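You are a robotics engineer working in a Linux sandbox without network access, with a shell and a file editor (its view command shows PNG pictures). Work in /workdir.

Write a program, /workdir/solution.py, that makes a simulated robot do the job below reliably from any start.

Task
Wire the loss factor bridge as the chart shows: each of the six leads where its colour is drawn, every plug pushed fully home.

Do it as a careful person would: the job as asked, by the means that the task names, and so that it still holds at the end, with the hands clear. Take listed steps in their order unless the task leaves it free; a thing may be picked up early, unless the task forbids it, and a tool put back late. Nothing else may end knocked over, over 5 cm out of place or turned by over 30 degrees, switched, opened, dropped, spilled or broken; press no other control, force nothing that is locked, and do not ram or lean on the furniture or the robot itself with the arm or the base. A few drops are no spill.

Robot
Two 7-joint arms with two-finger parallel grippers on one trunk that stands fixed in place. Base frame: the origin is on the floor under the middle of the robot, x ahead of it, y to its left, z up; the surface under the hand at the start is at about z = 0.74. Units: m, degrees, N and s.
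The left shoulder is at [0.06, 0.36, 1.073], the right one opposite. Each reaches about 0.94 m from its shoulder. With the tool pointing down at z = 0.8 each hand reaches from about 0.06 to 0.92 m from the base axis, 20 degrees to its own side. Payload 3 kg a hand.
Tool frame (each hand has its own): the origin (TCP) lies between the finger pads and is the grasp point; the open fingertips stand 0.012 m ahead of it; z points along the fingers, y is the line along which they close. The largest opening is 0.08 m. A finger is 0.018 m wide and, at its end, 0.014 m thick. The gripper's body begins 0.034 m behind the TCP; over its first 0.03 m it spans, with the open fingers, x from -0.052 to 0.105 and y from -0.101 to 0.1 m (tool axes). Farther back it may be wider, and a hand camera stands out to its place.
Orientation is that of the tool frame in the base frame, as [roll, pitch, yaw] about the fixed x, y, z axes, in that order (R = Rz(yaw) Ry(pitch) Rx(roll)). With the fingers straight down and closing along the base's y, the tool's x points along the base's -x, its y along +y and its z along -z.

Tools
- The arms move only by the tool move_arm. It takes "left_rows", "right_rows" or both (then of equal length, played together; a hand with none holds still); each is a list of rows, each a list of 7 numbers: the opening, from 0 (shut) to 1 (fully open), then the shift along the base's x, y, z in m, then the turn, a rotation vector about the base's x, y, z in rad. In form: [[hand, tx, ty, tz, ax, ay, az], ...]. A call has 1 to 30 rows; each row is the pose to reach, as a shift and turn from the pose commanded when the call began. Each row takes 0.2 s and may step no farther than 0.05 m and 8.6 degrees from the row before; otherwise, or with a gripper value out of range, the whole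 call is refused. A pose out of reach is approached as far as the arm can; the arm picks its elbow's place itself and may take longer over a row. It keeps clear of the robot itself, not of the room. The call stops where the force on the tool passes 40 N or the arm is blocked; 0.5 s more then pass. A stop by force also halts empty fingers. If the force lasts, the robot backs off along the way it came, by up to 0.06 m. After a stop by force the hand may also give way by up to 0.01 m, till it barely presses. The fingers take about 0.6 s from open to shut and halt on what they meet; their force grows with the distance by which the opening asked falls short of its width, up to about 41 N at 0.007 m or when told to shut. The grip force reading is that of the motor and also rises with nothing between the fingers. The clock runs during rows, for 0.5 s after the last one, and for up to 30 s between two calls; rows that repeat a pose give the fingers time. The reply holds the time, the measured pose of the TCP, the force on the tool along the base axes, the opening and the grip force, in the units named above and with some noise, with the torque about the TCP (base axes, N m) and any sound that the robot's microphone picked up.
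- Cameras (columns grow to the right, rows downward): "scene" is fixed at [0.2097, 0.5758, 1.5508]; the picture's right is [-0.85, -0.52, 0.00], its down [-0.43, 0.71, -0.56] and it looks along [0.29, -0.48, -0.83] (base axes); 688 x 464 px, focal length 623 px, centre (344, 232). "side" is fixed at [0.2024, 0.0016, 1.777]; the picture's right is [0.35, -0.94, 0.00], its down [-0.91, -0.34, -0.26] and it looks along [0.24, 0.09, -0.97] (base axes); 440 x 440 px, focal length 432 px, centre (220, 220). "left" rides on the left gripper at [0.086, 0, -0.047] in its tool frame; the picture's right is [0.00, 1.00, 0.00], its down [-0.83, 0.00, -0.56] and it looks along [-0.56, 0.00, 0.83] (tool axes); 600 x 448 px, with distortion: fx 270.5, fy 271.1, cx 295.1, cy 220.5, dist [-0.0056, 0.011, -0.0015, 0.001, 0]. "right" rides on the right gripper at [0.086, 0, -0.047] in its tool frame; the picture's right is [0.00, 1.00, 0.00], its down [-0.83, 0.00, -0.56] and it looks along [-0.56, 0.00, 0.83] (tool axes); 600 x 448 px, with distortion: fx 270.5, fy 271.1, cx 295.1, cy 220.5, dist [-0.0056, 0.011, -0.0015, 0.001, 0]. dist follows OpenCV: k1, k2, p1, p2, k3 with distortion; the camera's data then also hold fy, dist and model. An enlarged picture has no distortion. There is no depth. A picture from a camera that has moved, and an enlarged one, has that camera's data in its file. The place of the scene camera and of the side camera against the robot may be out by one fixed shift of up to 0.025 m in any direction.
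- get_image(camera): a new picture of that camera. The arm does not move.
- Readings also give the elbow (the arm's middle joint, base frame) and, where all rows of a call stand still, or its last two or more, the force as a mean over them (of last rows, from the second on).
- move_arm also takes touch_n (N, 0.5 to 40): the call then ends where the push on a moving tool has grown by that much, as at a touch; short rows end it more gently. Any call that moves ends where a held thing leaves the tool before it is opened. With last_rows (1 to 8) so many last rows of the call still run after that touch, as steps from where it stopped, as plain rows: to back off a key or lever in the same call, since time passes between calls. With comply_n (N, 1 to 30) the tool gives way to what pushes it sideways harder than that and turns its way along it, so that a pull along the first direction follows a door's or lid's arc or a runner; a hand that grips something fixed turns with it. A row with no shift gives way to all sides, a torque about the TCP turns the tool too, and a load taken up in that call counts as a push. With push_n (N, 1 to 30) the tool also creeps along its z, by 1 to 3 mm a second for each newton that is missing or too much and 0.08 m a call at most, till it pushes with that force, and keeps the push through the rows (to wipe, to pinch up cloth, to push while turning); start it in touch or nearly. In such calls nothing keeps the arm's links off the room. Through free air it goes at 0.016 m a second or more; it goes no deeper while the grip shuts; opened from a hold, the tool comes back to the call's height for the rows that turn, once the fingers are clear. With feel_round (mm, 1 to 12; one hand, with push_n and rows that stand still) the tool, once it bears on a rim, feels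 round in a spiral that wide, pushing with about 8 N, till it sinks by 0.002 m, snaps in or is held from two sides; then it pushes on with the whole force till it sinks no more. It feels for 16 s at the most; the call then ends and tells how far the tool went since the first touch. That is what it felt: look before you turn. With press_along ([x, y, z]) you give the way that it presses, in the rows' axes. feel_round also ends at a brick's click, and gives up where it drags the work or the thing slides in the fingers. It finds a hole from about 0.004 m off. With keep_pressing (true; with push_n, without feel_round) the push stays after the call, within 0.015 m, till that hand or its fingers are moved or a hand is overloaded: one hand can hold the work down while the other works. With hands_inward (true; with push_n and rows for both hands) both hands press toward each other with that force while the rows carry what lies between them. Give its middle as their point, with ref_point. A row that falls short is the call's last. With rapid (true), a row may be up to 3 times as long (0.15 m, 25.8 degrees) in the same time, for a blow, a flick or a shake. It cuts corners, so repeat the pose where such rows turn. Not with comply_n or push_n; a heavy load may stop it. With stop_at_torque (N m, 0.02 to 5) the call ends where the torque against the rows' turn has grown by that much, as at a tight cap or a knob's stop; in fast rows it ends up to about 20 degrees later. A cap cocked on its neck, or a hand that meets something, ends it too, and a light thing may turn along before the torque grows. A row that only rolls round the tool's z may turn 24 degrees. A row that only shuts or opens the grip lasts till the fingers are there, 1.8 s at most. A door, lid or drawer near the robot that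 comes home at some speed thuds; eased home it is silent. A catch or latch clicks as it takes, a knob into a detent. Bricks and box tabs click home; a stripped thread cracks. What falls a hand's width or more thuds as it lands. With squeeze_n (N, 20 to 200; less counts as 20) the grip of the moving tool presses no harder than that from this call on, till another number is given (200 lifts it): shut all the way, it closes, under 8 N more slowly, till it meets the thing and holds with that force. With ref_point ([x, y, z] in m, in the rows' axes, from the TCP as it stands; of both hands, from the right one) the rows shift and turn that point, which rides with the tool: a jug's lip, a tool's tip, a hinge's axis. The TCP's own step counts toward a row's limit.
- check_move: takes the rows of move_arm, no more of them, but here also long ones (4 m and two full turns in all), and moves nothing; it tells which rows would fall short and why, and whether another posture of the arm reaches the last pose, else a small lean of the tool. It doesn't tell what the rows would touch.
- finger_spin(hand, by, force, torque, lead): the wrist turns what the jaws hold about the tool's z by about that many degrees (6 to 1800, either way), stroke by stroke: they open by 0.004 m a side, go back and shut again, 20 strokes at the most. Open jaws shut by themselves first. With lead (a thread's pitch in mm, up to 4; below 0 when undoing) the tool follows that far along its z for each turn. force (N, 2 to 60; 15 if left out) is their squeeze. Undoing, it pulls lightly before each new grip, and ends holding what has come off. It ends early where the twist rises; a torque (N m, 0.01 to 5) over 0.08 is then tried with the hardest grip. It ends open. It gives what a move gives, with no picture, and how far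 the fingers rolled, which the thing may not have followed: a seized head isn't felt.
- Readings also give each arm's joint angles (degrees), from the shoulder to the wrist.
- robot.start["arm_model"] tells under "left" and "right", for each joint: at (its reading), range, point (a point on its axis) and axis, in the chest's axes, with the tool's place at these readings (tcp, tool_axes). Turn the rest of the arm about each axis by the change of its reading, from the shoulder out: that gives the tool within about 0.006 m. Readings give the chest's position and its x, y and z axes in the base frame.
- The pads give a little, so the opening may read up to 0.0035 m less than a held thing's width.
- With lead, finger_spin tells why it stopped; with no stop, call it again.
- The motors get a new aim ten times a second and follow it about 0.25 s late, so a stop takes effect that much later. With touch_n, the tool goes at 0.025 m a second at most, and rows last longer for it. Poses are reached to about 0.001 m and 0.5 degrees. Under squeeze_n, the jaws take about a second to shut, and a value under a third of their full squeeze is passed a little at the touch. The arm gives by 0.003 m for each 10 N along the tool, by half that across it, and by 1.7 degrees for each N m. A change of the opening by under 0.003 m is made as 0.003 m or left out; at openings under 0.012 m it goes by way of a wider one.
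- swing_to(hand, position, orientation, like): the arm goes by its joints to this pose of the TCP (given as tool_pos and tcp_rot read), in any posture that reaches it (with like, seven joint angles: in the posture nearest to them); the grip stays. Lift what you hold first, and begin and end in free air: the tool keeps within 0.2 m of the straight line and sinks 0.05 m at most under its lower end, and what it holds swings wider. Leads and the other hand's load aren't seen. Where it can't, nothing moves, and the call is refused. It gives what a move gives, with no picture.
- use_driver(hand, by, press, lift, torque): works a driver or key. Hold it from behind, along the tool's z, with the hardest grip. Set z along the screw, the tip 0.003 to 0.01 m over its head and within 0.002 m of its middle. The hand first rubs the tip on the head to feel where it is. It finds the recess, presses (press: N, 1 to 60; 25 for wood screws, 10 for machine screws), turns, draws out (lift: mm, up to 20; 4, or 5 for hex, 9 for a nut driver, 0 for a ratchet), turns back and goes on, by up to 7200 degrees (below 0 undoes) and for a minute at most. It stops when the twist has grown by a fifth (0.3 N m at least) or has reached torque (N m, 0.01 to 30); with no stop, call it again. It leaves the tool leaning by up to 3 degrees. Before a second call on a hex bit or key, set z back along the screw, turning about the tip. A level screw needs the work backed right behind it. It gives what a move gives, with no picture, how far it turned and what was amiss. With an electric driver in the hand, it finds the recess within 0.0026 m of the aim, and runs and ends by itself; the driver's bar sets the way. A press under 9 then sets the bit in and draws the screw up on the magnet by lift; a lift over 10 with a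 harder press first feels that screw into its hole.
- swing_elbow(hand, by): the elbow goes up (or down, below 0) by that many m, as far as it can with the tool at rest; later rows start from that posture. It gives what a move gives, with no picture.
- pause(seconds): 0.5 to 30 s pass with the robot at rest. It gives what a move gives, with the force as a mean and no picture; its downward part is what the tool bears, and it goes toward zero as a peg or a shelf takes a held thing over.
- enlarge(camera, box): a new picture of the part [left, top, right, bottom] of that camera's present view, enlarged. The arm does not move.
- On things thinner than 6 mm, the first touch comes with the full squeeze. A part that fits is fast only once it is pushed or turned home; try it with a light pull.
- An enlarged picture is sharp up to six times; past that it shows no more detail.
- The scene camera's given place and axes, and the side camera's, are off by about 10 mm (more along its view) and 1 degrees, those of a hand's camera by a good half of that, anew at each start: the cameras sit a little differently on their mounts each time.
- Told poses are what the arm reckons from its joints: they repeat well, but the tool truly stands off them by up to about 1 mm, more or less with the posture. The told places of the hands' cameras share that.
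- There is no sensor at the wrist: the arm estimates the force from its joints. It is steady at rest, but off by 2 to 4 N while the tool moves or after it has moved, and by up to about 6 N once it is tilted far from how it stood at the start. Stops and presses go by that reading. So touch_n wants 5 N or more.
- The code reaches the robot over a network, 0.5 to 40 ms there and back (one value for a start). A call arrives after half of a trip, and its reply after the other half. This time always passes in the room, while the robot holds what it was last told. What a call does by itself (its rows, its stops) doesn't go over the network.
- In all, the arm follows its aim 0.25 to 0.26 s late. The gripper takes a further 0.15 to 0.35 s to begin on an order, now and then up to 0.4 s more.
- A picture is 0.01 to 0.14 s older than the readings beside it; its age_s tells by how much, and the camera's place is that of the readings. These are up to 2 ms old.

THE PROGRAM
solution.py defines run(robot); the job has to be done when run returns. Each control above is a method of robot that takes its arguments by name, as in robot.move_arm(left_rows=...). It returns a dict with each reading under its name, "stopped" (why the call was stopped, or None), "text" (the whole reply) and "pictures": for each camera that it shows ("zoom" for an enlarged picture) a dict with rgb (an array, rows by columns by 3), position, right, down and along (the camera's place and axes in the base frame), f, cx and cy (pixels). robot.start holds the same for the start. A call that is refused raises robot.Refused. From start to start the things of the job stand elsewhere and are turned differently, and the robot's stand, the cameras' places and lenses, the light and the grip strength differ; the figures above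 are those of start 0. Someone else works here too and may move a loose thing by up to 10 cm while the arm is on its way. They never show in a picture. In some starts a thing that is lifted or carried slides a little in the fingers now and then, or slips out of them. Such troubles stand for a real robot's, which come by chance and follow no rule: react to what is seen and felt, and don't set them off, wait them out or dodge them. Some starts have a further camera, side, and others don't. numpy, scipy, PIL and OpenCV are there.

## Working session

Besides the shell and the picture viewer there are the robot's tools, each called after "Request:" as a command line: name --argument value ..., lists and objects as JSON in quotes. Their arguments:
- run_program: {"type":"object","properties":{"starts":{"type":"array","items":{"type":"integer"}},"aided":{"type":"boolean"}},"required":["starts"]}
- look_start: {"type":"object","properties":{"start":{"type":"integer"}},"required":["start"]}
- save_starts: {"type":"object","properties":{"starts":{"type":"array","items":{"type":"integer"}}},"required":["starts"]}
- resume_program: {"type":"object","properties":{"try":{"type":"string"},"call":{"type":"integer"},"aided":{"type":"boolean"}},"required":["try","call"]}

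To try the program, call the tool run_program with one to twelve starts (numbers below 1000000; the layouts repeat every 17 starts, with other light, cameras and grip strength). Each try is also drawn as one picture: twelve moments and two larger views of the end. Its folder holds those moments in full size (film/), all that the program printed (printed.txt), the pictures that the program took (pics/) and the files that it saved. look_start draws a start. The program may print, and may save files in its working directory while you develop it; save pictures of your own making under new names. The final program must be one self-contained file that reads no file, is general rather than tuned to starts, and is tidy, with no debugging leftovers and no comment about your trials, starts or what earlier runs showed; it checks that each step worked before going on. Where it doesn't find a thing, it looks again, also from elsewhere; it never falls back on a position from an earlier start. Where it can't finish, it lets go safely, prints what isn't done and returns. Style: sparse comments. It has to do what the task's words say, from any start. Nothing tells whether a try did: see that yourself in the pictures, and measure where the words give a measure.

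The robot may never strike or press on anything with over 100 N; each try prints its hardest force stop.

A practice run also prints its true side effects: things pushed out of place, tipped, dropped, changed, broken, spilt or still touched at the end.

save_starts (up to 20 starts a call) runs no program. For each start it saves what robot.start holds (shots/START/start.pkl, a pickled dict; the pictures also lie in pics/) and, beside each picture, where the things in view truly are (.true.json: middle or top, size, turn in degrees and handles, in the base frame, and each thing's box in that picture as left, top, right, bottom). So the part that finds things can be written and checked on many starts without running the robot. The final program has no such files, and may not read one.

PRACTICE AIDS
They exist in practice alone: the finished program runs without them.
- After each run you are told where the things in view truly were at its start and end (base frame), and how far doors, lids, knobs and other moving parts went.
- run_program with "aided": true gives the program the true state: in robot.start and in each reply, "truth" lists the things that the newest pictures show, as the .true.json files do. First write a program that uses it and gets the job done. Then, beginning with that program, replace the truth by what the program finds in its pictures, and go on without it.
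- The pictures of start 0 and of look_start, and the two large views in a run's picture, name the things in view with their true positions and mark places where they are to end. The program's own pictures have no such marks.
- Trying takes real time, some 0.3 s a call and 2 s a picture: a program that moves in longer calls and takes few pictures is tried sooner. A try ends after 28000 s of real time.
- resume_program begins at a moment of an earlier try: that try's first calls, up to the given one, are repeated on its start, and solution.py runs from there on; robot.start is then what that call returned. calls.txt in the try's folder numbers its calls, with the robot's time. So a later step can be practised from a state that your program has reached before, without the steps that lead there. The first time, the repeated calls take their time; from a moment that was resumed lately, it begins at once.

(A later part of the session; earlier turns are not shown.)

```bash
cd /workdir && cat src/70_job.py
```

```text
NEAR_LEADS, FAR_LEADS = list(WIRING)[:4], list(WIRING)[4:]
# Where along the row the far leads' plugs wait, clear of the other leads: the outer plug first.
WAITING_SPOTS = {9: 0.42, 11: 0.35, 7: -0.39, 1: -0.32}
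SEARCH_ROUND = ((0.0, 0.42), (-0.13, 0.37), (-0.13, 0.12), (-0.13, -0.12), (-0.13, -0.37), (0.0, -0.42))
SEARCH_PLACES = [(ahead + shift, left + shift) for shift in (0.0, 0.05, -0.06) for ahead, left in SEARCH_ROUND]
MOST_STEPS, MOST_TROUBLES = 150, 14


class Job:
    """Keeps track of the leads and sockets and chooses what to do next."""

    def __init__(self, robot):
        self.hands = [Hand(robot, name) for name in SIDE]
        self.filled, self.ends, self.last_seen = {}, {}, {}
        self.failed_grips, self.out_of_reach = [], []
        self.takes, self.shifts, self.hoists = (collections.Counter() for _ in range(3))
        self.row = self.table = self.unchecked = None

    def prepare(self):
        for hand in self.hands:
            hand.follow(hand.way_to((0.44, 0.5 * hand.side, 1.06), (180 * hand.side, 0, 0)), rest=0)
        for hand in self.hands:
            calibrate(hand, find_row(hand))
            if not self.table:
                self.row, self.table = hand.row, Table(hand.row)
            for left in (0.12, 0.37):
                self.look(hand, -0.13, left * hand.side, 0.335)
            hand.park()

    def use(self, hand):
        for other in self.hands:
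            if other is not hand and other.row:
                other.park()
        if hand.swivel()[0] < 5:
            dbg("   lost posture", hand.name)  # DBG
            hand.take_posture()
        return hand

    def covers(self, hand):
        home = [home_plug(self.row, socket).world(PLUG_BODY * 1.2) for socket in self.filled]
        return [instruments(self.row), *hand_covers(hand), *home]

    def look(self, hand, ahead, left, distance):
        """Maps the table from above the given place."""
        target = self.row.place(np.clip(ahead, -0.2, 0.03 if abs(left) > 0.33 else -0.03), left, LYING_Z)
        for tilt in (24, 16, 8, 0):
            angles = (self.row.yaw, tilt, 0)
            position = hand.aimed(target, distance, angles, 10)
            if hand.stretch(position, angles) > EASY_STRETCH - 0.01:
                break
        self.use(hand).travel(hand.way_to(position, angles), rest=2)
        self.table.update(hand.picture([70, 0, 530, 345]), self.covers(hand))

    def hand_for(self, point):
        """The hand that is at work already if it reaches the point with ease, else the nearer one."""
        return min(self.hands, key=lambda hand: -hand.side * point[1] + 0.3 * np.linalg.norm(hand.position - point))

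    def was_seen(self, *plugs):
        """Looks at those places that have not been seen since the last move; True if there were none."""
        seen = True
        for plug in plugs:
            if not self.table.is_fresh(plug.middle):
                self.look(self.hand_for(plug.middle), *self.row.local(plug.middle), 0.305)
                self.table.fresh[self.table.cell(plug.middle)], seen = True, False
                plug.score = min(plug.score, UNSURE)  # a plug that is seen again gets a new entry
        return seen

    def match(self, sockets, plugs):
        """Pairs plugs with leads by where they lay before, and with a lead's sockets left to left, untwisted."""
        plugs = sorted(plugs, key=lambda plug: -self.row.local(plug.middle)[1])
        if all(k in self.last_seen for k in sockets):
            sockets = min(itertools.permutations(sockets, len(plugs)), key=lambda order: sum(
                self.last_seen[k].distance(plug) ** 0.5 for k, plug in zip(order, plugs)))
        pairs = {}
        for socket, plug in zip(sockets, plugs):
            pairs[min(k for k in LEAD_OF[socket] if k not in pairs and k not in self.filled)] = plug
        return pairs

    def assign(self):
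        """Gives each socket its plug. Returns the colours in doubt."""
        self.ends, doubts = {socket: home_plug(self.row, socket) for socket in self.filled}, []
        for colour in COLOURS:
            sockets = [k for k in range(12) if WIRING[LEAD_OF[k]] == colour and k not in self.filled]
            plugs = sorted((plug for plug in self.table.plugs if plug.colour == colour), key=lambda plug: -plug.score)
            pairs = self.match(sockets, plugs[:len(sockets)])
            self.ends.update(pairs)
            confusable = (len({LEAD_OF[k] for k in sockets}) > 1
                          and not all(self.table.is_fresh(plug.middle) for plug in pairs.values())
                          and any(plug.distance(self.last_seen.get(k, plug)) > 0.09 for k, plug in pairs.items()))
            if confusable or (sockets and sum(plug.score > SURE for plug in plugs) != len(sockets)):
                doubts.append(colour)
            else:
                self.last_seen.update(pairs)
        return doubts

    def locate(self):
        """Looks again at plugs that are in doubt, and searches the table from other places for those missing."""
        side = min(self.hands, key=lambda hand: hand.position[2]).side
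        while doubts := self.assign():
            if self.was_seen(*(plug for plug in self.table.plugs if plug.colour in doubts)):
                if self.table.searches >= len(SEARCH_PLACES if len(self.ends) < len(LEAD_OF) else SEARCH_ROUND):
                    return
                dbg("search", self.table.searches, [(p.colour, np.round(self.row.local(p.middle), 2).tolist(), round(float(p.score), 2)) for p in self.table.plugs if p.colour in doubts])  # DBG
                ahead, left = SEARCH_PLACES[self.table.searches]
                self.table.searches += 1
                self.look(self.hand_for(self.row.place(ahead, side * left, 1.0)), ahead, side * left, 0.335)

    def lift_off(self, grip):
        """Waypoints that bring the gripped plug out from under a cable before or behind it, and off the table."""
        start, plug = grip.position, grip.plug
        front = self.table.kinds(plug.world(block(np.arange(0.016, 0.032, CELL), np.arange(-5, 6) * CELL, (0,))))
        foreign = ~np.isin(front, (UNSEEN, BARE, COLOURS.index("yellow"), COLOURS.index(plug.colour)))
        if self.table.cover(plug, grip.offset + 0.012, 1) > 0.002 or foreign.mean() > 0.15:
            way = [start + 0.004 * UP, start + 0.012 * UP - min(max(grip.room - 0.01, 0.02), 0.04) * plug.axis]
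        elif grip.room < 0.12 and not grip.traps:
            slides = grip.room < 0.04 and self.row.local(plug.along(0.06))[0] < -0.05
            way = [start + 0.008 * UP + 0.03 * slides * heading(plug.yaw)]
            way.append(np.r_[way[0][:2], TABLE_Z + 0.13])
        else:
            way = [start + 0.03 * UP]
        return [(position, grip.angles) for position in way]

    def way_along(self, grip, position, angles):
        """Waypoints from a grip, along a lane in front of the plugs that are home, to a pose."""
        way = self.lift_off(grip)
        (ahead, left), (end_ahead, end_left) = self.row.local(way[-1][0]), self.row.local(position)
        lane = -0.17 if abs(left - end_left) > 0.15 else -0.125
        return way + [(self.row.place(min(ahead, lane), left, position[2]), grip.angles),
                      (self.row.place(min(end_ahead, lane), end_left, position[2]), angles), (position, angles)]

    def way_over(self, grip, position, angles):
        """Waypoints that lift the whole lead clear of the others, set its far plug down first and end at a pose."""
        left, end_left = self.row.local(grip.position)[1], self.row.local(position)[1]
        beside = end_left + 0.13 * np.sign(left - end_left)
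        places = [(-0.14, np.clip(left, -0.3, 0.3), HOIST_Z), (-0.14, beside, HOIST_Z), (-0.14, beside, HOIST_Z - 0.09),
                  (-0.19, beside, HOIST_Z - 0.17)]
        return self.lift_off(grip) + [(self.row.place(*place), angles) for place in places] + [(position, angles)]

    def come_over(self, hand, grip, ends):
        """Brings the hand over the plug; False if it could not take it so, or bring it to the given poses."""
        grip.angles[0] = (wrap(grip.angles[0] * hand.side - 70) + 70) * hand.side
        way = (hand, grip.flip, grip.tilt)
        if (not all(hand.in_reach(*pose) for pose in [(grip.position, grip.angles), (grip.hover(), grip.angles), *ends])
                or any(np.linalg.norm(grip.position - spot) < 0.02 and way == old for spot, old in self.out_of_reach)):
            return False
        if self.use(hand).travel(hand.way_to(grip.hover(), grip.angles), gap=grip.gap, rest=2):
            hand.keep_elbow_out()
            if hand.can_reach(grip.position, grip.angles):
                return True
        dbg("   cannot come over", hand.name, grip.position, grip.angles, hand.reply["stopped"], np.round(hand.read("joint angles")))  # DBG
        self.out_of_reach.append((grip.position, way))
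        return False

    def look_closer(self, hand, grip):
        """Takes a close look from above and gives the corrected grip, or None if things are not as they seemed."""
        plug = grip.plug
        view, covers = hand.close_up([plug.middle, grip.position], 0.055), self.covers(hand)
        self.table.update(view, covers)
        near = [other for other in self.table.plugs if other.colour == plug.colour and other.distance(plug) < 0.02
                and abs(wrap(other.yaw - plug.yaw)) < 25]
        if not near:
            dbg("!! gone", plug.colour)  # DBG
            return None
        plug = near[0]
        if not isinstance(grip, Tow):
            fitted, body, *_ = fit_plug(view, plug, (0.003, 0.003, 0.002, 0.1, 0.06), covers)
            dbg("   fit", fitted.middle, "yaw %.1f pitch %.1f agree %.2f %.2f score %.2f" % (fitted.yaw, fitted.pitch, body, _[0], plug.score))  # DBG
            self.table.forget(plug)
            if body < 0.4 and plug.score < SURE:
                self.table.refuted.append(plug)
                return None
            plug = fit_pitch(view, fitted, covers) if body > 0.4 else plug
            self.table.plugs.append(plug)
        closer = best_grip(self.table, self.filled, plug, grip_kind(grip), self.failed_grips)
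        dbg("   grip", closer and (type(closer).__name__, closer.flip, closer.tilt, getattr(closer, "skew", 0), getattr(closer, "offset", 0), getattr(closer, "clearance", 0), bool(closer.traps), round(float(closer.cost), 2)), round(float(grip.cost), 2))  # DBG
        if not closer or closer.cost > grip.cost + 2.5 or np.linalg.norm(closer.position - grip.position) > 0.04:
            return None
        closer.angles[0] = grip.angles[0] + wrap(closer.angles[0] - grip.angles[0])
        return closer

    def take(self, hand, grip, socket):
        self.takes[socket] += MATE[socket] in self.filled
        self.table.go_stale()
        self.failed_grips.append(grip)
        hand.take(grip)
        self.failed_grips.pop()
        self.table.forget(grip.plug)
        hand.close_up([grip.plug.along(-0.015), grip.plug.along(PIN_TIP), grip.position], 0.03)  # DBG

    def plug_in(self, socket):
        """Puts the socket's plug in if one hand can do it all; False if none can."""
        plug = self.ends[socket]
        grip = best_grip(self.table, self.filled, plug, TO_PLUG_IN, self.failed_grips)
        if not grip or grip.cost + 3 * grip.traps > 4.5 + 1.5 * self.shifts[socket]:
            dbg("no direct grip for", socket, grip and (round(float(grip.cost), 1), bool(grip.traps)))  # DBG
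            return False
        for hand in sorted(self.hands, key=lambda hand: hand.effort(grip, self.row.sockets[socket])):
            front = hand.front_of(socket)
            home = (self.row.place(-0.01, SOCKET_SPOTS[socket], SOCKET_Z + 0.01), front[0][1])
            if self.come_over(hand, grip, front + [home]):
                dbg("PLUG", plug.colour, np.round(self.row.local(plug.middle), 3), round(plug.yaw), "->", socket, hand.name)  # DBG
                if grip := self.look_closer(hand, grip):
                    self.take(hand, grip, socket)
                    hand.carry(self.way_along(grip, *front[0]))
                    self.unchecked = hand, socket
                    self.check(hand, socket, 0.0012 if hand.insert(socket, self.filled) else -np.inf)
                return True
        return False

    def check(self, hand, socket, allowed):
        """Sees that the socket's plug stands out by less than is allowed, and else pushes it again."""
        self.filled.pop(socket, None)
        self.unchecked = hand, socket
        for limit in (allowed, 0.0004, 0.0008, 0.0012):
            plug, standing_out = self.use(hand).seated(socket)
            if not plug:
                self.unchecked = None
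                raise Trouble(f"socket {socket + 1} is empty")
            if standing_out < limit:
                self.filled[socket], self.unchecked = (hand, standing_out), None
                return
            dbg("!! again", socket)  # DBG
            hand.push_again(plug, socket)
        raise Trouble(f"the plug in socket {socket + 1} does not go home")

    def free_spots(self, socket, goal=None, whole=False):
        """Places to lay the socket's plug down, near the goal along the row or else near by; the best first."""
        plug, spots = self.ends[socket], []
        goal = self.row.local(plug.middle)[1] if goal is None else goal
        others = {k: end for k, end in self.ends.items() if k != socket and not (whole and k == MATE[socket])}
        kind = self.table.without(plug)
        patch = block(np.arange(-0.034, 0.04, 0.003), np.arange(-0.033, 0.034, 0.003), (0,))
        for ahead, left in itertools.product(np.arange(-0.265, -0.099, 0.015), np.arange(-0.435, 0.44, 0.015)):
            there = Plug(plug.colour, self.row.place(ahead, left, LYING_Z), self.row.inward)
            kinds = kind[self.table.cell(there.world(patch))]
            cost = 6 * abs(left - goal) + 4 * abs(ahead + 0.15) + 16 * np.mean(kinds >= 0) + np.mean(kinds == UNSEEN)
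            cost += max(hand.cramp(there.along(-0.045) + 0.07 * UP, (0, GRIP_TILT, 0)) for hand in self.hands)
            cost += 40 * max(min(0.04 + 0.02 * self.shifts[socket], 0.1) - there.distance(plug), 0)
            cost += 40 * max(span(there, others.get(MATE[socket], there)) - (CABLE_LENGTH - 0.04), 0)
            for k, other in others.items():
                cost += 5 * (other.distance(there) < 0.055)
                if k == MATE[socket] or (other.colour == plug.colour and k not in self.filled):
                    cost += 4 * (on_its_side(self.row, socket, there, k, other) < 0.04)
            spots.append((cost, there))
        return sorted(spots, key=lambda spot: spot[0])

    def ways_to_shift(self, plug, spots, kinds):
        """The (grip, hand, spot) by which the plug could be moved to one of the spots; the best first."""
        ways = []
        grips = [best_grip(self.table, self.filled, plug, kind, self.failed_grips) for kind in kinds]
        for grip, hand in itertools.product(filter(None, grips), self.hands):
            for cost, there in (spot for spot in spots if grip.can_bring(spot[1])):
                position, angles = grip.pose_for(there, hand.side)
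                if (hand.in_reach(position + 0.06 * UP, angles) and hand.in_reach(position, angles)
                        and hand_is_clear(self.row, self.filled, position, angles, 0.026)):
                    cost += grip.cost + hand.effort(grip, there.middle) + hand.cramp(position + 0.06 * UP, angles)
                    ways.append((cost, grip, hand, there))
                    break
        return [way[1:] for way in sorted(ways, key=lambda way: way[0])]

    def count_hoist(self, lead):
        self.hoists[lead] += 1
        for socket in lead:
            self.takes[socket] = 0

    def bring(self, hand, grip, there, way):
        """Tows the plug, or carries it by the given way and lays it down."""
        position, angles = grip.pose_for(there, hand.side)
        if isinstance(grip, Tow):
            self.table.plugs.append(there)
            hand.tow(grip, position)
        else:
            if way == self.way_over: dbg("LIFT")  # DBG
            hand.carry(way(grip, np.r_[position[:2], TABLE_Z + 0.045 if grip.traps else CARRY_Z], angles))
            self.table.plugs.append(hand.lay_down())
            hand.release()

    def shift(self, socket, spots, kinds=TO_SHIFT, whole=False):
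        """Lays the plug, or with it the whole lead, down at one of the spots; False if no hand can."""
        plug = self.ends[socket]
        if not self.was_seen(spots[0][1]):
            return True
        for grip, hand, there in self.ways_to_shift(plug, spots, kinds):
            if not (whole and grip.traps) and self.come_over(hand, grip, []):
                dbg("PULL" if isinstance(grip, Tow) else "SHIFT", socket, plug.colour, np.round(self.row.local(plug.middle), 3), round(plug.yaw), "->", np.round(self.row.local(there.middle), 3), hand.name)  # DBG
                if grip := self.look_closer(hand, grip):
                    self.shifts[socket] += 1
                    if whole:
                        self.count_hoist(LEAD_OF[socket])
                    self.take(hand, grip, socket)
                    self.bring(hand, grip, there, self.way_over if whole else self.way_along)
                return True
        dbg("!! cannot shift", socket)  # DBG
        return False

    def unplug(self, socket, spots):
        """Pulls a plug out again and lifts its lead clear by it."""
        dbg("!! UNPLUG", socket)  # DBG
        self.count_hoist(LEAD_OF[socket])
        hand = self.filled.pop(socket)[0]
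        self.unchecked = hand, socket
        self.table.go_stale()
        plug, _ = self.use(hand).seated(socket)
        if not plug:
            return
        grip = hand.pull_out(plug)
        self.unchecked = None
        there = min(spots, key=lambda spot: spot[0] + hand.cramp(*grip.pose_for(spot[1], hand.side)))[1]
        self.bring(hand, grip, there, self.way_over)

    def hoist(self, sockets):
        """Lifts a lead clear of all others by one of these plugs and lays it in the middle; False if no hand can."""
        lead = LEAD_OF[sockets[0]]
        if self.hoists[lead] >= 2:
            return False
        goal = np.clip(SOCKET_SPOTS[list(lead)].mean(), -0.1, 0.1)
        for socket in self.filled.keys() & lead:
            self.unplug(socket, self.free_spots(socket, goal, whole=True))
            return True
        return any(self.shift(k, self.free_spots(k, goal, whole=True), FROM_BEHIND, whole=True)
                   for k in sorted(sockets, key=lambda k: -self.table.free_run(self.ends[k])))

    def clear_the_way(self, forecast):
        """Moves a far lead's plug aside if a cable would come to lie on it; True if there was something to do."""
        for socket, goal in WAITING_SPOTS.items():
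            lead = LEAD_OF[socket]
            if (all(k in self.ends and k not in self.filled for k in lead) and not self.shifts[socket]
                    and abs(self.row.local(self.ends[socket].middle)[1]) < abs(goal) - 0.03
                    and any(map(forecast.in_the_way, lead))
                    and (not self.was_seen(self.ends[socket]) or self.shift(socket, self.free_spots(socket, goal)))):
                return True
        return False

    def make_room(self, forecast, first):
        """Moves a plug aside on which the first one's cable would come to lie; True if there was something to do."""
        lead, cost = LEAD_OF[first], forecast.best(forecast.filled)[0]
        done = forecast.filled.union([first]).intersection(lead)
        for socket in forecast.loose.difference(lead):
            plug = self.ends[socket]
            if (not self.shifts[socket] and forecast.cover(socket, lead, done) > 0.7
                    and plug.axis @ self.row.inward > 0.65 and self.table.free_run(plug) > 0.03):
                if not self.was_seen(plug):
                    return True
                spots = [(base + 5 * (forecast.with_end(socket, there).best(forecast.filled)[0] - cost), there)
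                         for base, there in self.free_spots(socket)[:90:3]]
                spots = sorted((spot for spot in spots if spot[0] < -0.5), key=lambda spot: spot[0])
                dbg("room", first, socket, [(round(float(c), 1), np.round(self.row.local(p.middle), 2).tolist()) for c, p in spots[:3]])  # DBG
                if spots and self.shift(socket, spots, FROM_BEHIND):
                    return True
        return False

    def advance(self, lead):
        """Plugs in an end of a far lead, or brings one nearer by as much as its cable allows."""
        sockets = [k for k in lead if k not in self.filled]
        if not self.was_seen(*(self.ends[k] for k in sockets)):
            return True
        overlaid = len(sockets) == 2 and any(self.table.free_run(self.ends[k]) < CABLE_LENGTH for k in lead)
        if overlaid and self.hoist(lead):
            return True
        forecast = Forecast(self.table, self.ends, self.filled, [lead])
        if any(forecast.strain(k, MATE[k] in self.filled) < 0.5 and self.plug_in(k) for k in sockets):
            return True

        def gain(k):
            home, there = home_plug(self.row, k), self.free_spots(k, SOCKET_SPOTS[k])[0][1]
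            return self.ends[k].distance(home) - there.distance(home) - 0.02 * self.shifts[k]

        return any(self.shift(k, self.free_spots(k, SOCKET_SPOTS[k])) for k in sorted(sockets, key=gain, reverse=True))

    def step(self):
        """Takes one look, or moves one plug."""
        self.locate()
        stuck = [k for k in LEAD_OF if k not in self.ends or (k not in self.filled and self.takes[k] >= 4)]
        if any(MATE[k] in self.ends and self.hoist([MATE[k]]) for k in stuck):
            return
        near, far = ([lead for lead in leads if self.ends.keys() >= set(lead)] for leads in (NEAR_LEADS, FAR_LEADS))
        forecast = Forecast(self.table, self.ends, self.filled, near)
        order = forecast.best(forecast.filled)[1]
        dbg("plan %.2f" % forecast.best(forecast.filled)[0], order, {k: forecast.riders(k) for k in near if forecast.loose.intersection(k) and forecast.riders(k)})  # DBG
        if order and (self.clear_the_way(forecast) or self.make_room(forecast, order[0])):
            return
        for socket in order:
            if (not self.was_seen(self.ends[socket], self.ends[MATE[socket]]) or self.plug_in(socket)
                    or self.shift(socket, self.free_spots(socket))):
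                return
        if not any(self.advance(lead) for lead in far if any(k not in self.filled for k in lead)):
            self.takes.update(dict.fromkeys(LEAD_OF.keys() - self.filled, 2))
            self.table.go_stale()
            self.out_of_reach.clear()
            raise Trouble("no loose plug can be found and reached")

    def inspect(self):
        """Looks once more at every plug that was put in."""
        for hand in self.hands:
            for socket, (by, standing_out) in sorted(self.filled.items(), reverse=hand.side < 0):
                if by is hand:
                    self.check(hand, socket, standing_out + 0.0008)

    def put_back(self, hand):
        """Lays the held plug down halfway back to where it was taken, or where its cable stops the hand."""
        self.unchecked = None
        ahead, left = self.row.local(hand.position)
        socket = min((k for k in self.ends if k not in self.filled), key=lambda k: self.ends[k].distance(hand.taken))
        there = self.free_spots(socket, (left + self.row.local(hand.taken.middle)[1]) / 2)[0][1]
        angles = (self.row.yaw + 180 * round((hand.angles[0] - self.row.yaw) / 180), hand.angles[1], 0)
        hand.travel([(self.row.place(min(ahead, -0.08), left, hand.position[2] + 0.005), None),
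                     (np.r_[(there.middle - attitude(angles) @ hand.held[0])[:2], CARRY_Z], angles)], touch_n=TUG_N)
        hand.give_way()
        self.table.plugs.append(hand.lay_down())
        hand.release()

    def make_safe(self):
        """Lays down whatever a hand still holds, and lifts the hands off the table."""
        for hand in self.hands:
            hand.give_way()
            if hand.held:
                self.put_back(hand)
            elif hand.position[2] < TRAVEL_Z - 0.005:
                hand.rise()

    def work(self):
        """Goes on till all plugs are home and inspected, or till too much has gone wrong; True if it is done."""
        self.prepare()
        troubles = 0
        for _ in range(MOST_STEPS):
            try:
                self.make_safe()
                if troubles > MOST_TROUBLES:
                    break
                if self.unchecked:
                    self.check(*self.unchecked, -np.inf)
                if len(self.filled) == len(LEAD_OF):
                    self.inspect()
                    return True
                self.step()
            except Exception as trouble:
                if not isinstance(trouble, Trouble): import traceback; dbg("!!", traceback.format_exc())  # DBG
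                print(trouble)
                troubles += 1
        return False


def run(robot):
    job, done = Job(robot), False
    try:
        done = job.work()
    except (Trouble, robot.Refused) as trouble:
        print(trouble)
    for hand in job.hands:
        with contextlib.suppress(Trouble, robot.Refused):
            if hand.held:
                hand.lay_down()
                hand.release()
        hand.park()
    dbg("!! filled", sorted(job.filled))  # DBG
    loose = [f"the {WIRING[LEAD_OF[k]]} plug of socket {k + 1}" for k in sorted(LEAD_OF) if k not in job.filled]
    print("All six leads are wired." if done else f"Not done: {', '.join(loose) or 'the last inspection'}.")
```

```bash
cd /workdir && cat src/10_base.py src/20_sockets.py
```

```text
"""Wires the loss factor bridge: six leads, twelve plugs, as the chart shows."""
import collections
import contextlib
import functools
import itertools

import cv2
import numpy as np
from scipy import ndimage
from scipy.optimize import least_squares
from scipy.spatial.transform import Rotation

TABLE_Z = 0.74
SOCKET_Z = TABLE_Z + 0.040
CARRY_Z = TABLE_Z + 0.085
TRAVEL_Z = TABLE_Z + 0.140
HOIST_Z = TABLE_Z + 0.580
UP = np.array([0.0, 0.0, 1.0])
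SIDE = {"left": 1, "right": -1}
FULL_GAP = 0.08
ELBOW_OUT = 55
EASY_STRETCH = 0.235

# The sockets from left to right: capacitor 0-2, source 3-5, bridge 6-9, specimen 10-11.
SOCKET_COLOURS = ("red", "black", "black", "red", "red", "green", "black", "black", "green", "black", "red", "black")
WIRING = {(0, 3): "red", (2, 6): "black", (5, 8): "green", (4, 10): "red", (1, 7): "blue", (9, 11): "yellow"}
LEAD_OF = {socket: lead for lead in WIRING for socket in lead}
MATE = {socket: sum(lead) - socket for socket, lead in LEAD_OF.items()}
SOCKET_SPOTS = 0.286 - np.array([0, 42, 84, 155, 199, 243, 319, 361, 403, 445, 526, 572]) / 1000


class Trouble(Exception):
    """A step did not work."""


def unit(v):
    return np.asarray(v, float) / np.linalg.norm(v)


def wrap(angle):
    return (angle + 180.0) % 360.0 - 180.0


def heading(yaw):
    return np.array([np.cos(np.radians(yaw)), np.sin(np.radians(yaw)), 0.0])


def yaw_of(v):
    return float(np.degrees(np.arctan2(v[1], v[0])))


FINGERS_DOWN = np.diag([1.0, -1.0, -1.0])


def attitude(angles):
    """Tool axes for (yaw, tilt, roll): the camera side faces yaw and the fingers lean that way by tilt."""
    yaw, tilt, roll = angles
    return Rotation.from_euler("ZXY", [yaw, roll, -tilt], degrees=True).as_matrix() @ FINGERS_DOWN


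def angles_of(axes, near_yaw):
    yaw, roll, pitch = Rotation.from_matrix(axes @ FINGERS_DOWN).as_euler("ZXY", degrees=True)
    return np.array([near_yaw + wrap(yaw - near_yaw), -pitch, roll])


class View:
    """A picture with its camera model, corrected by the hand's measured camera mount."""

    def __init__(self, picture, mount):
        self.rgb = picture.get("rgb")
        self.told_axes = np.stack([picture["right"], picture["down"], picture["along"]], 1)
        self.told_position = np.array(picture["position"], float)
        self.focal = np.array([picture["f"], picture.get("fy", picture["f"])])
        self.centre = np.array([picture["cx"], picture["cy"]]) - 0.5
        self.dist = np.array(picture.get("dist", np.zeros(5)), float)
        self.set_mount(mount)

    def set_mount(self, mount):
        self.axes = self.told_axes @ Rotation.from_rotvec(mount[:3]).as_matrix()
        self.position = self.told_position + self.told_axes @ mount[3:]

    def project(self, points):
        local = (np.asarray(points, float) - self.position) @ self.axes
        n = local[..., :2] / np.maximum(local[..., 2:], 1e-3)
        if self.dist.any():
            k1, k2, p1, p2, k3 = self.dist
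            x, y = np.clip(n[..., 0], -2, 2), np.clip(n[..., 1], -2, 2)
            r2 = x * x + y * y
            gain = 1 + r2 * (k1 + r2 * (k2 + r2 * k3))
            n = np.stack([x * gain + 2 * p1 * x * y + p2 * (r2 + 2 * x * x),
                          y * gain + 2 * p2 * x * y + p1 * (r2 + 2 * y * y)], -1)
        return n * self.focal + self.centre

    def depth(self, points):
        return (np.asarray(points) - self.position) @ self.axes[:, 2]

    def rays(self, pixels):
        n = (np.asarray(pixels, float).reshape(-1, 1, 2) - self.centre) / self.focal
        n = cv2.undistortPoints(n, np.eye(3), self.dist).reshape(-1, 2)
        return np.c_[n, np.ones(len(n))] @ self.axes.T

    def on_level(self, pixels, z):
        d = self.rays(pixels)
        return self.position + d * ((z - self.position[2]) / np.minimum(d[:, 2], -1e-3))[:, None]

    def sees(self, points, margin=2):
        uv = self.project(points)
        rows, cols = self.rgb.shape[:2]
        return ((uv >= margin) & (uv <= np.array([cols, rows]) - 1 - margin)).all(-1)

    def sample(self, grid, image=None):
        uv = self.project(grid).astype(np.float32)
        image = self.rgb if image is None else image
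        return cv2.remap(image, uv[..., 0], uv[..., 1], cv2.INTER_LINEAR, borderMode=cv2.BORDER_REPLICATE)


class Arm:
    """One arm: keeps its commanded pose, moves it along straight lines and takes pictures."""

    def __init__(self, robot, name):
        self.robot, self.name, self.side = robot, name, SIDE[name]
        self.reply = robot.start
        self.angles = np.array([180.0 * self.side, 0.0, 0.0])
        self.sync()
        self.gap = min(self.read("finger_gap"), FULL_GAP)
        self.shoulder = np.add(robot.start["chest position"], robot.start["arm_model"][name]["point"][0])
        self.mount, self.row = np.zeros(6), None
        self.lens = robot.start["pictures"][name]
        camera = View(self.lens, self.mount)
        self.camera_at = (camera.position - self.position) @ self.axes()
        self.camera_axes = self.axes().T @ camera.axes

    def read(self, what):
        return self.reply[f"{self.name}_{what}"]

    def at(self):
        return np.array(self.read("tool_pos"))

    def axes(self):
        return Rotation.from_euler("xyz", self.read("tcp_rot"), degrees=True).as_matrix()

    def force(self):
        return np.array(self.read("wrist_force"))

    def sync(self):
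        self.position, self.angles = self.at(), angles_of(self.axes(), self.angles[0])

    def step_to(self, position, angles, gap):
        turn = Rotation.from_matrix(attitude(angles) @ attitude(self.angles).T).as_rotvec()
        return [float(v) for v in (gap / FULL_GAP, *(position - self.position), *turn)]

    def poses_along(self, waypoints, step, turn):
        poses, (p0, a0) = [], (self.position, self.angles)
        for p1, a1 in waypoints:
            p1 = p0 if p1 is None else np.array(p1, float)
            a1 = a0 if a1 is None else np.array(a1, float)
            n = int(np.ceil(max(np.linalg.norm(p1 - p0) / step, np.linalg.norm(a1 - a0) / turn, 1e-6)))
            poses += [(p0 + (p1 - p0) * k / n, a0 + (a1 - a0) * k / n) for k in range(1, n + 1)]
            p0, a0 = p1, a1
        return poses

    def stretch(self, position, angles):
        """The distance from the shoulder to the wrist, which shows how far the arm has to reach."""
        return np.linalg.norm(position - 0.207 * attitude(angles)[:, 2] - self.shoulder) - 0.088

    def in_reach(self, position, angles):
        """Whether the arm, with its elbow out, should be able to hold the tool like this."""
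        bearing = yaw_of(position - self.shoulder)
        return (0.17 < self.stretch(position, angles) < 0.69 and position[1] * self.side > -0.3
                and -65 < (angles[0] - bearing) * self.side < 270)

    def can_reach(self, position, angles):
        rows = [self.step_to(position, angles, self.gap)]
        text = self.robot.check_move(**{f"{self.name}_rows": rows})["text"]
        if "fall short" in text: dbg("   check", self.name, text[:260])  # DBG
        return "fall short" not in text

    def follow(self, waypoints, gap=None, step=0.04, turn=7.0, rest=1, pressing=False, **options):
        """Moves through (position, angles) waypoints; True if the last one was reached."""
        self.gap = self.gap if gap is None else gap
        poses = self.poses_along(waypoints, step, turn)
        poses += [poses[-1]] * rest
        reached = True
        while poses and reached:
            count = 30 if all(abs(a[0] - self.angles[0]) < 150 for _, a in poses[:30]) else 20
            batch, poses = poses[:count], poses[count:]
            rows = [self.step_to(p, a, self.gap) for p, a in batch]
            self.reply = self.robot.move_arm(**{f"{self.name}_rows": rows}, **options)
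            self.position, self.angles = batch[-1]
            off_turn = Rotation.from_matrix(self.axes() @ attitude(self.angles).T).magnitude()
            off_place = np.linalg.norm(self.at() - self.position)
            reached = not self.reply["stopped"] and off_place < 0.015 and off_turn < 0.07
        if not (pressing and reached):
            self.sync()
        return reached

    def go(self, position=None, angles=None, **options):
        return self.follow([(position, angles)], **options)

    def camera(self, position=None, angles=None):
        """The camera model, without a picture, at the present or a given pose."""
        position = self.at() if position is None else position
        axes = self.axes() if angles is None else attitude(angles)
        right, down, along = (axes @ self.camera_axes).T
        return View(dict(self.lens, position=position + axes @ self.camera_at, right=right, down=down, along=along),
                    self.mount)

    def aimed(self, target, distance, angles, lift=0.0):
        """The TCP position at which the camera looks at target, which shows lift degrees above the middle."""
        axes = attitude(angles)
        sight = axes @ self.camera_axes @ [0.0, -np.sin(np.radians(lift)), np.cos(np.radians(lift))]
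        return np.asarray(target) - distance * sight - axes @ self.camera_at

    def picture(self, box=None):
        if box is None:
            return View(self.robot.get_image(camera=self.name)["pictures"][self.name], self.mount)
        return View(self.robot.enlarge(camera=self.name, box=box)["pictures"]["zoom"], self.mount)

    def close_up(self, points, margin):
        """An enlarged picture that holds the points with a margin in metres round them."""
        camera = self.camera()
        points = np.atleast_2d(points)
        uv = camera.project(points)
        pad = margin * camera.focal[0] / max(camera.depth(points).min(), 0.03)
        size = np.array(camera.rgb.shape[1::-1])
        extent = np.clip(uv.max(0) - uv.min(0) + 2 * pad, size / 6, size)
        corner = np.clip((uv.max(0) + uv.min(0) - extent) / 2, 0, size - extent)
        return self.picture([int(v) for v in (*corner, *(corner + extent))])

    def way_to(self, position, angles):
        """Waypoints that go up, across at a safe height and down."""
        position = np.array(position, float)
        way = [(np.r_[self.position[:2], TRAVEL_Z], None)] if self.position[2] < TRAVEL_Z - 0.005 else []
        if position[2] < TRAVEL_Z:
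            way.append((np.r_[position[:2], TRAVEL_Z], (angles[0], min(angles[1], 20), angles[2])))
        return way + [(position, angles)]

    def swivel(self):
        """How far the elbow is swung outwards round the line from shoulder to wrist, and its height at no swing."""
        model = self.robot.start["arm_model"][self.name]
        points, turns = np.array(model["point"]), np.radians(np.subtract(self.read("joint angles"), model["at"]))
        wrist = points[4]
        for k in (3, 2, 1, 0):
            wrist = points[k] + Rotation.from_rotvec(turns[k] * unit(model["axis"][k])).apply(wrist - points[k])
        line = unit(wrist - points[0])
        elbow = np.subtract(self.read("elbow"), self.reply["chest position"]) - points[0]
        up = unit(UP - line[2] * line)
        high, out = elbow @ up, self.side * elbow @ np.cross(up, line)
        return np.degrees(np.arctan2(out, high)), np.hypot(high, out) * up[2]

    def take_posture(self):
        """Swings the arm into the posture with the elbow out, in which the wrist has room on all sides."""
        spot, angles = np.array([0.45, 0.33 * self.side, 1.02]), (35 * self.side, 25, 0)
        self.follow(self.way_to(spot, self.angles))
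        try:
            self.reply = self.robot.swing_to(
                hand=self.name, position=spot.tolist(), like=[-107, 59, 119, 159, -79, 72, -83],
                orientation=Rotation.from_matrix(attitude(angles)).as_euler("xyz", degrees=True).tolist())
        except self.robot.Refused as refusal:
            raise Trouble(f"the {self.name} arm cannot change its posture: {refusal}") from None
        self.angles[0] = angles[0]
        self.sync()

    def keep_elbow_out(self):
        swivel, height = self.swivel()
        if swivel > 3 and abs(swivel - ELBOW_OUT) > 12:
            by = height * (np.cos(np.radians(ELBOW_OUT)) - np.cos(np.radians(swivel)))
            with contextlib.suppress(self.robot.Refused):
                self.reply = self.robot.swing_elbow(hand=self.name, by=float(by))
                self.sync()

    def travel(self, waypoints, rest=0, **options):
        """Follows the waypoints in short stages and keeps the elbow out; True if the last one was reached."""
        stages = self.poses_along(waypoints, 0.12, 30.0)
        for count, (position, angles) in enumerate(stages, 1):
            if count < len(stages) and position[2] > CARRY_Z - 0.005:
                position = position + [np.clip(EASY_STRETCH - self.stretch(position, angles), 0, 0.06), 0, 0]
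            self.keep_elbow_out()
            if not self.go(position, angles, rest=rest * (count == len(stages)), **options):
                return False
        return True

    def park(self):
        spot = np.array([0.48, 0.56 * self.side, 1.03])
        if np.linalg.norm(self.position - spot) > 0.02:
            self.travel(self.way_to(spot, (25 * self.side, 20, 0)))


# Views of the sockets for the calibration: the hand's yaw, tilt and roll, the distance and the lift in the picture.
SIGHTING_POSES = ((150, -10, 0, 0.27, -12), (35, 45, 0, 0.24, 26), (0, 50, 20, 0.24, 24), (0, 50, -20, 0.24, 24),
                  (0, 35, 0, 0.19, 31))


class Row:
    """The row of instruments: where its middle socket line lies and which way the plugs go in."""

    def __init__(self, pose):
        self.pose = np.array(pose, float)
        self.middle = self.pose[:3]
        self.yaw = float(np.degrees(self.pose[3]))
        self.inward, self.leftward = heading(self.yaw), heading(self.yaw + 90)
        self.sockets = self.middle + np.outer(SOCKET_SPOTS, self.leftward)

    def local(self, points):
        """Distance beyond the socket faces and to the left of the middle."""
        d = np.asarray(points) - self.middle
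        return d @ self.inward, d @ self.leftward

    def place(self, ahead, left, z):
        return np.r_[(self.middle + ahead * self.inward + left * self.leftward)[:2], z]


def disc(radius):
    return cv2.getStructuringElement(cv2.MORPH_ELLIPSE, (2 * radius + 1,) * 2)


def socket_spots(view):
    """Round red, green or black spots on white panels, as (view, pixel, place at socket height, colour)."""
    rgb = cv2.GaussianBlur(view.rgb, (0, 0), 0.7).astype(np.float32)
    low, high = rgb.min(2), rgb.max(2)
    paper = cv2.morphologyEx(low, cv2.MORPH_CLOSE, np.ones((61, 61), np.uint8))
    ink = ((low < 0.55 * paper) | (low < 0.6 * high)).astype(np.uint8)
    found = []
    contours, tree = cv2.findContours(ink, cv2.RETR_CCOMP, cv2.CHAIN_APPROX_NONE)
    for contour, links in zip(contours, tree[0] if contours else []):
        area = cv2.contourArea(contour)
        if links[3] >= 0 or not 60 < area < 4000:
            continue
        blob = cv2.drawContours(np.zeros_like(ink), [contour], -1, 1, -1)
        blob = cv2.morphologyEx(blob, cv2.MORPH_OPEN, disc(int(0.25 * np.sqrt(area))))
        if blob.sum() < 0.5 * area:
            continue
        contour = max(cv2.findContours(blob, cv2.RETR_EXTERNAL, cv2.CHAIN_APPROX_NONE)[0], key=len)
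        if len(contour) < 12:
            continue
        pixel, sizes, _ = cv2.fitEllipse(contour)
        place = view.on_level(pixel, SOCKET_Z)[0]
        width = np.sqrt(sizes[0] * sizes[1]) * view.depth(place) / view.focal[0]
        roundness = cv2.contourArea(contour) / (np.pi * sizes[0] * sizes[1] / 4)
        if 0.014 < width < 0.028 and roundness > 0.93 and min(sizes) > 0.45 * max(sizes) and place[0] < 1.0:
            r, g, _ = np.median(rgb[blob > 0], 0)
            found.append((view, pixel, place, "red" if r > 1.5 * g else "green" if g > 1.3 * r else "black"))
    return found


def match_row(spots):
    """Lays the row's pattern over the spots; gives the row and the (view, socket, pixel) sightings."""
    best = (0, None, [])
    places = np.array([spot[2] for spot in spots])
    fits = np.array([[spot[3] == colour for colour in SOCKET_COLOURS] for spot in spots])
    pairs = [(i, k) for i in range(len(spots)) for k in range(12) if fits[i, k]]
    for (i, k), (j, m) in itertools.product(pairs, pairs):
        if m < k + 4:
            continue
        leftward = (places[i] - places[j]) / (SOCKET_SPOTS[k] - SOCKET_SPOTS[m])
        if abs(np.linalg.norm(leftward) - 1) > 0.12 or leftward[1] < 0.6:
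            continue
        middle = places[i] - SOCKET_SPOTS[k] * leftward
        misses = np.linalg.norm(places[:, None] - middle - np.outer(SOCKET_SPOTS, leftward), axis=2)
        hits = fits & (misses < 0.008)
        if hits.any(0).sum() > best[0]:
            best = (hits.any(0).sum(), Row([*middle, np.radians(yaw_of(leftward) - 90)]),
                    [(spots[n][0], socket, spots[n][1]) for n, socket in zip(*np.nonzero(hits))])
    return best[1:] if best[0] >= 9 else (None, [])


def find_ring(view, guess, inward, reach):
    """The pixel of the bright ring round a socket's hole within reach of the guess, or None."""
    pitch = 0.00015
    if unit(guess - view.position) @ inward < 0.3 or not view.sees(guess, 8):
        return None
    across = np.cross(inward, UP)
    half, search = 30, int(reach / pitch)
    ticks = np.arange(-half - search, half + search + 1) * pitch
    patch = view.sample(guess + ticks[None, :, None] * across - ticks[:, None, None] * UP)
    radius = np.hypot(*np.meshgrid(*[np.arange(-half, half + 1) * pitch] * 2))
    ring = np.exp(-((radius - 0.0028) / 0.0004) ** 2) - 0.5 * (radius < 0.0023)
    score = cv2.matchTemplate(patch.min(2).astype(np.float32), ring.astype(np.float32), cv2.TM_CCOEFF_NORMED)
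    _, best, _, (col, line) = cv2.minMaxLoc(score)
    if best < 0.6 or not (0 < col < 2 * search and 0 < line < 2 * search):
        return None
    place = guess + (col - search) * pitch * across - (line - search) * pitch * UP
    return view.project(place) if view.sees(place, 6) else None


def ring_sightings(views, row, reach):
    found = [(view, k, find_ring(view, row.sockets[k], row.inward, reach)) for view in views for k in range(12)]
    return [sighting for sighting in found if sighting[2] is not None]


def adjust(arm, sightings):
    """Fits the arm's camera mount and its idea of the row to the sightings; gives the typical misfit."""
    views = list({id(view): view for view, _, _ in sightings}.values())
    groups = [(view, [k for v, k, _ in sightings if v is view], np.array([uv for v, _, uv in sightings if v is view]))
              for view in views]

    def misfits(x):
        sockets, parts = Row(x[6:]).sockets, []
        for view, numbers, pixels in groups:
            view.set_mount(x[:6])
            points = sockets[numbers]
            parts.append(((view.project(points) - pixels) * view.depth(points)[:, None] / view.focal).ravel())
        return np.concatenate(parts)

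    def residuals(x):
        return np.r_[x[:3] / 0.015, x[3:6] / 0.01, (x[8] - SOCKET_Z) / 0.001, misfits(x) / 0.0006]

    x = least_squares(residuals, np.r_[arm.mount, arm.row.pose], loss="soft_l1", x_scale=0.001).x
    arm.mount, arm.row = x[:6], Row(x[6:])
    return float(np.median(np.abs(misfits(x))))


def find_row(arm):
    """Looks at the instruments from the front, from several places if need be, until the row is found."""
    for x, y, z in ((0.44, 0.0, 0.96), (0.40, 0.12, 1.0), (0.48, -0.10, 0.98), (0.52, 0.2, 0.94)):
        arm.go((x, y * arm.side + 0.02, z), (180 * arm.side, -22, 0), rest=2)
        views = [arm.picture([left, 50, left + 300, 274]) for left in (0, 150, 300)]
        arm.row, sightings = match_row([spot for view in views for spot in socket_spots(view)])
        if arm.row:
            adjust(arm, sightings)
            return views
    raise Trouble("the sockets were not found")


def calibrate(arm, views):
    """Views the arm's near sockets from several sides to learn how its camera truly sits."""
    own = np.arange(0, 7) if arm.side > 0 else np.arange(5, 12)
    sightings = ring_sightings(views, arm.row, 0.008)
    for farther in (0.0, 0.03):
        for yaw, tilt, roll, distance, lift in SIGHTING_POSES:
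            angles = (arm.row.yaw + yaw * arm.side, tilt, roll * arm.side)
            if arm.angles[0] * arm.side - yaw > 80:
                arm.take_posture()
            arm.go(arm.aimed(arm.row.sockets[own].mean(0), distance + farther, angles, lift), angles, rest=2)
            views = views + [arm.close_up(arm.row.sockets[own], 0.015)]
            sightings += ring_sightings(views[-1:], arm.row, 0.018)
            if sightings:
                adjust(arm, sightings)
        for view in views:
            view.set_mount(arm.mount)
        sightings = ring_sightings(views, arm.row, 0.003)
        if len({id(view) for view, _, _ in sightings}) >= 5 and adjust(arm, sightings) < 0.0006:
            dbg(arm.name, len(sightings), round(adjust(arm, sightings)*1000, 2), np.degrees(arm.mount[:3]).round(2), (arm.mount[3:]*1000).round(1), arm.row.pose)  # DBG
            return
        dbg("!! calibration again")  # DBG
    raise Trouble(f"the {arm.name} camera could not be calibrated")
```

```bash
cd /workdir && ls runs | tail -30; ls runs/024_start77; python3 sm.py 024 77 | head -120
```

```text
020_start13
020_start5
020_start7
021_start12
021_start13
021_start14
021_start3
022_start19
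022_start27
022_start28
022_start33
022_start55
022_start60
022_start72
022_start74
023_start39
023_start47
023_start74
024_start71
024_start75
024_start76
024_start77
024_start78
024_start80
024_start81
024_start82
024_start83
024_start84
024_start85
024_start98
calls.txt
dbg.txt
film.png
log.pkl
log1.pkl
log2.pkl
log3.pkl
log4.pkl
printed.txt
solution.py
024_start77 64:P0l 116:S5r(-7,-4,0°>-20,-6) 148:P6l 191:P3l [231! again 3] [248! again 3] sx4 309:P5l sx6 390:T2l(-2,6,-50°>-10,2) [393! cannot shift 2] 405:P4r sx6 [487! cannot shift 2] 497:P8r sx6 [578! cannot shift 2] 587:P10r sx6 [669! cannot shift 2] 677:T1r(0,-33,-15°>-14,-21) <gap3.1> sx6 [740! cannot shift 2] 748:S7r(-2,-40,-15°>-14,-21) sx6 [813! cannot shift 2] 821:S1l(-16,-16,35°>-13,18) sx6 890:T2l(-2,6,-50°>-10,2) [893! cannot shift 2] 897:P1l sx6 989:T2l(-2,6,-50°>-10,2) [992! cannot shift 2] 1006:P7r(-70°) sx6 [1093! cannot shift 2] 1098:S11l(-7,33,-30°>-26,6) sx6 1161:S9l(-10,33,30°>-10,42) sx6 1229:T2l(-2,6,-50°>-10,2) <0/22/0 c9> 1238:T2l(-2,6,-50°>-14,8) [1241! cannot shift 2] 1246:S9l(-10,42,25°>-10,18) sx6 1310:T2l(-2,6,-50°>-10,2) <0/22/0 c8> 1318:T2l(-2,6,-50°>-14,8) [1321! cannot shift 2] 1335:S11r(-26,7,-40°>-13,-22) sx6 [1401! cannot shift 2] 1407:P9l sx6 1492:T2l(-2,6,-50°>-10,2) <0/22/0 c8> 1510:T2r(-2,6,-50°>-26,6) [1513! cannot shift 2] 1519:P11r sx6 [1597! cannot shift 2] [1597! no loose plug can be found and reached] sx6 1643:T2l(-2,6,-50°>-10,2) <0/22/0 c7> 1661:T2r(-2,6,-50°>-26,6) [1664! cannot shift 2] [1664! no loose plug can be found and reached] sx6 [1714! UNPLUG 6] 1724:<LIFT> sx4 1790:T2l(-8,6,50°>-25,-2) <0/22/0 c5> 1796:T2l(-8,6,50°>-25,-2) <0/22/0 c5> <gap2.4> 1823:P2l(-95°) <gap15.8> 1879:P6r(-65°) N=12 [1967! All six leads are wired.] real 2944 sim 2542.1
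```

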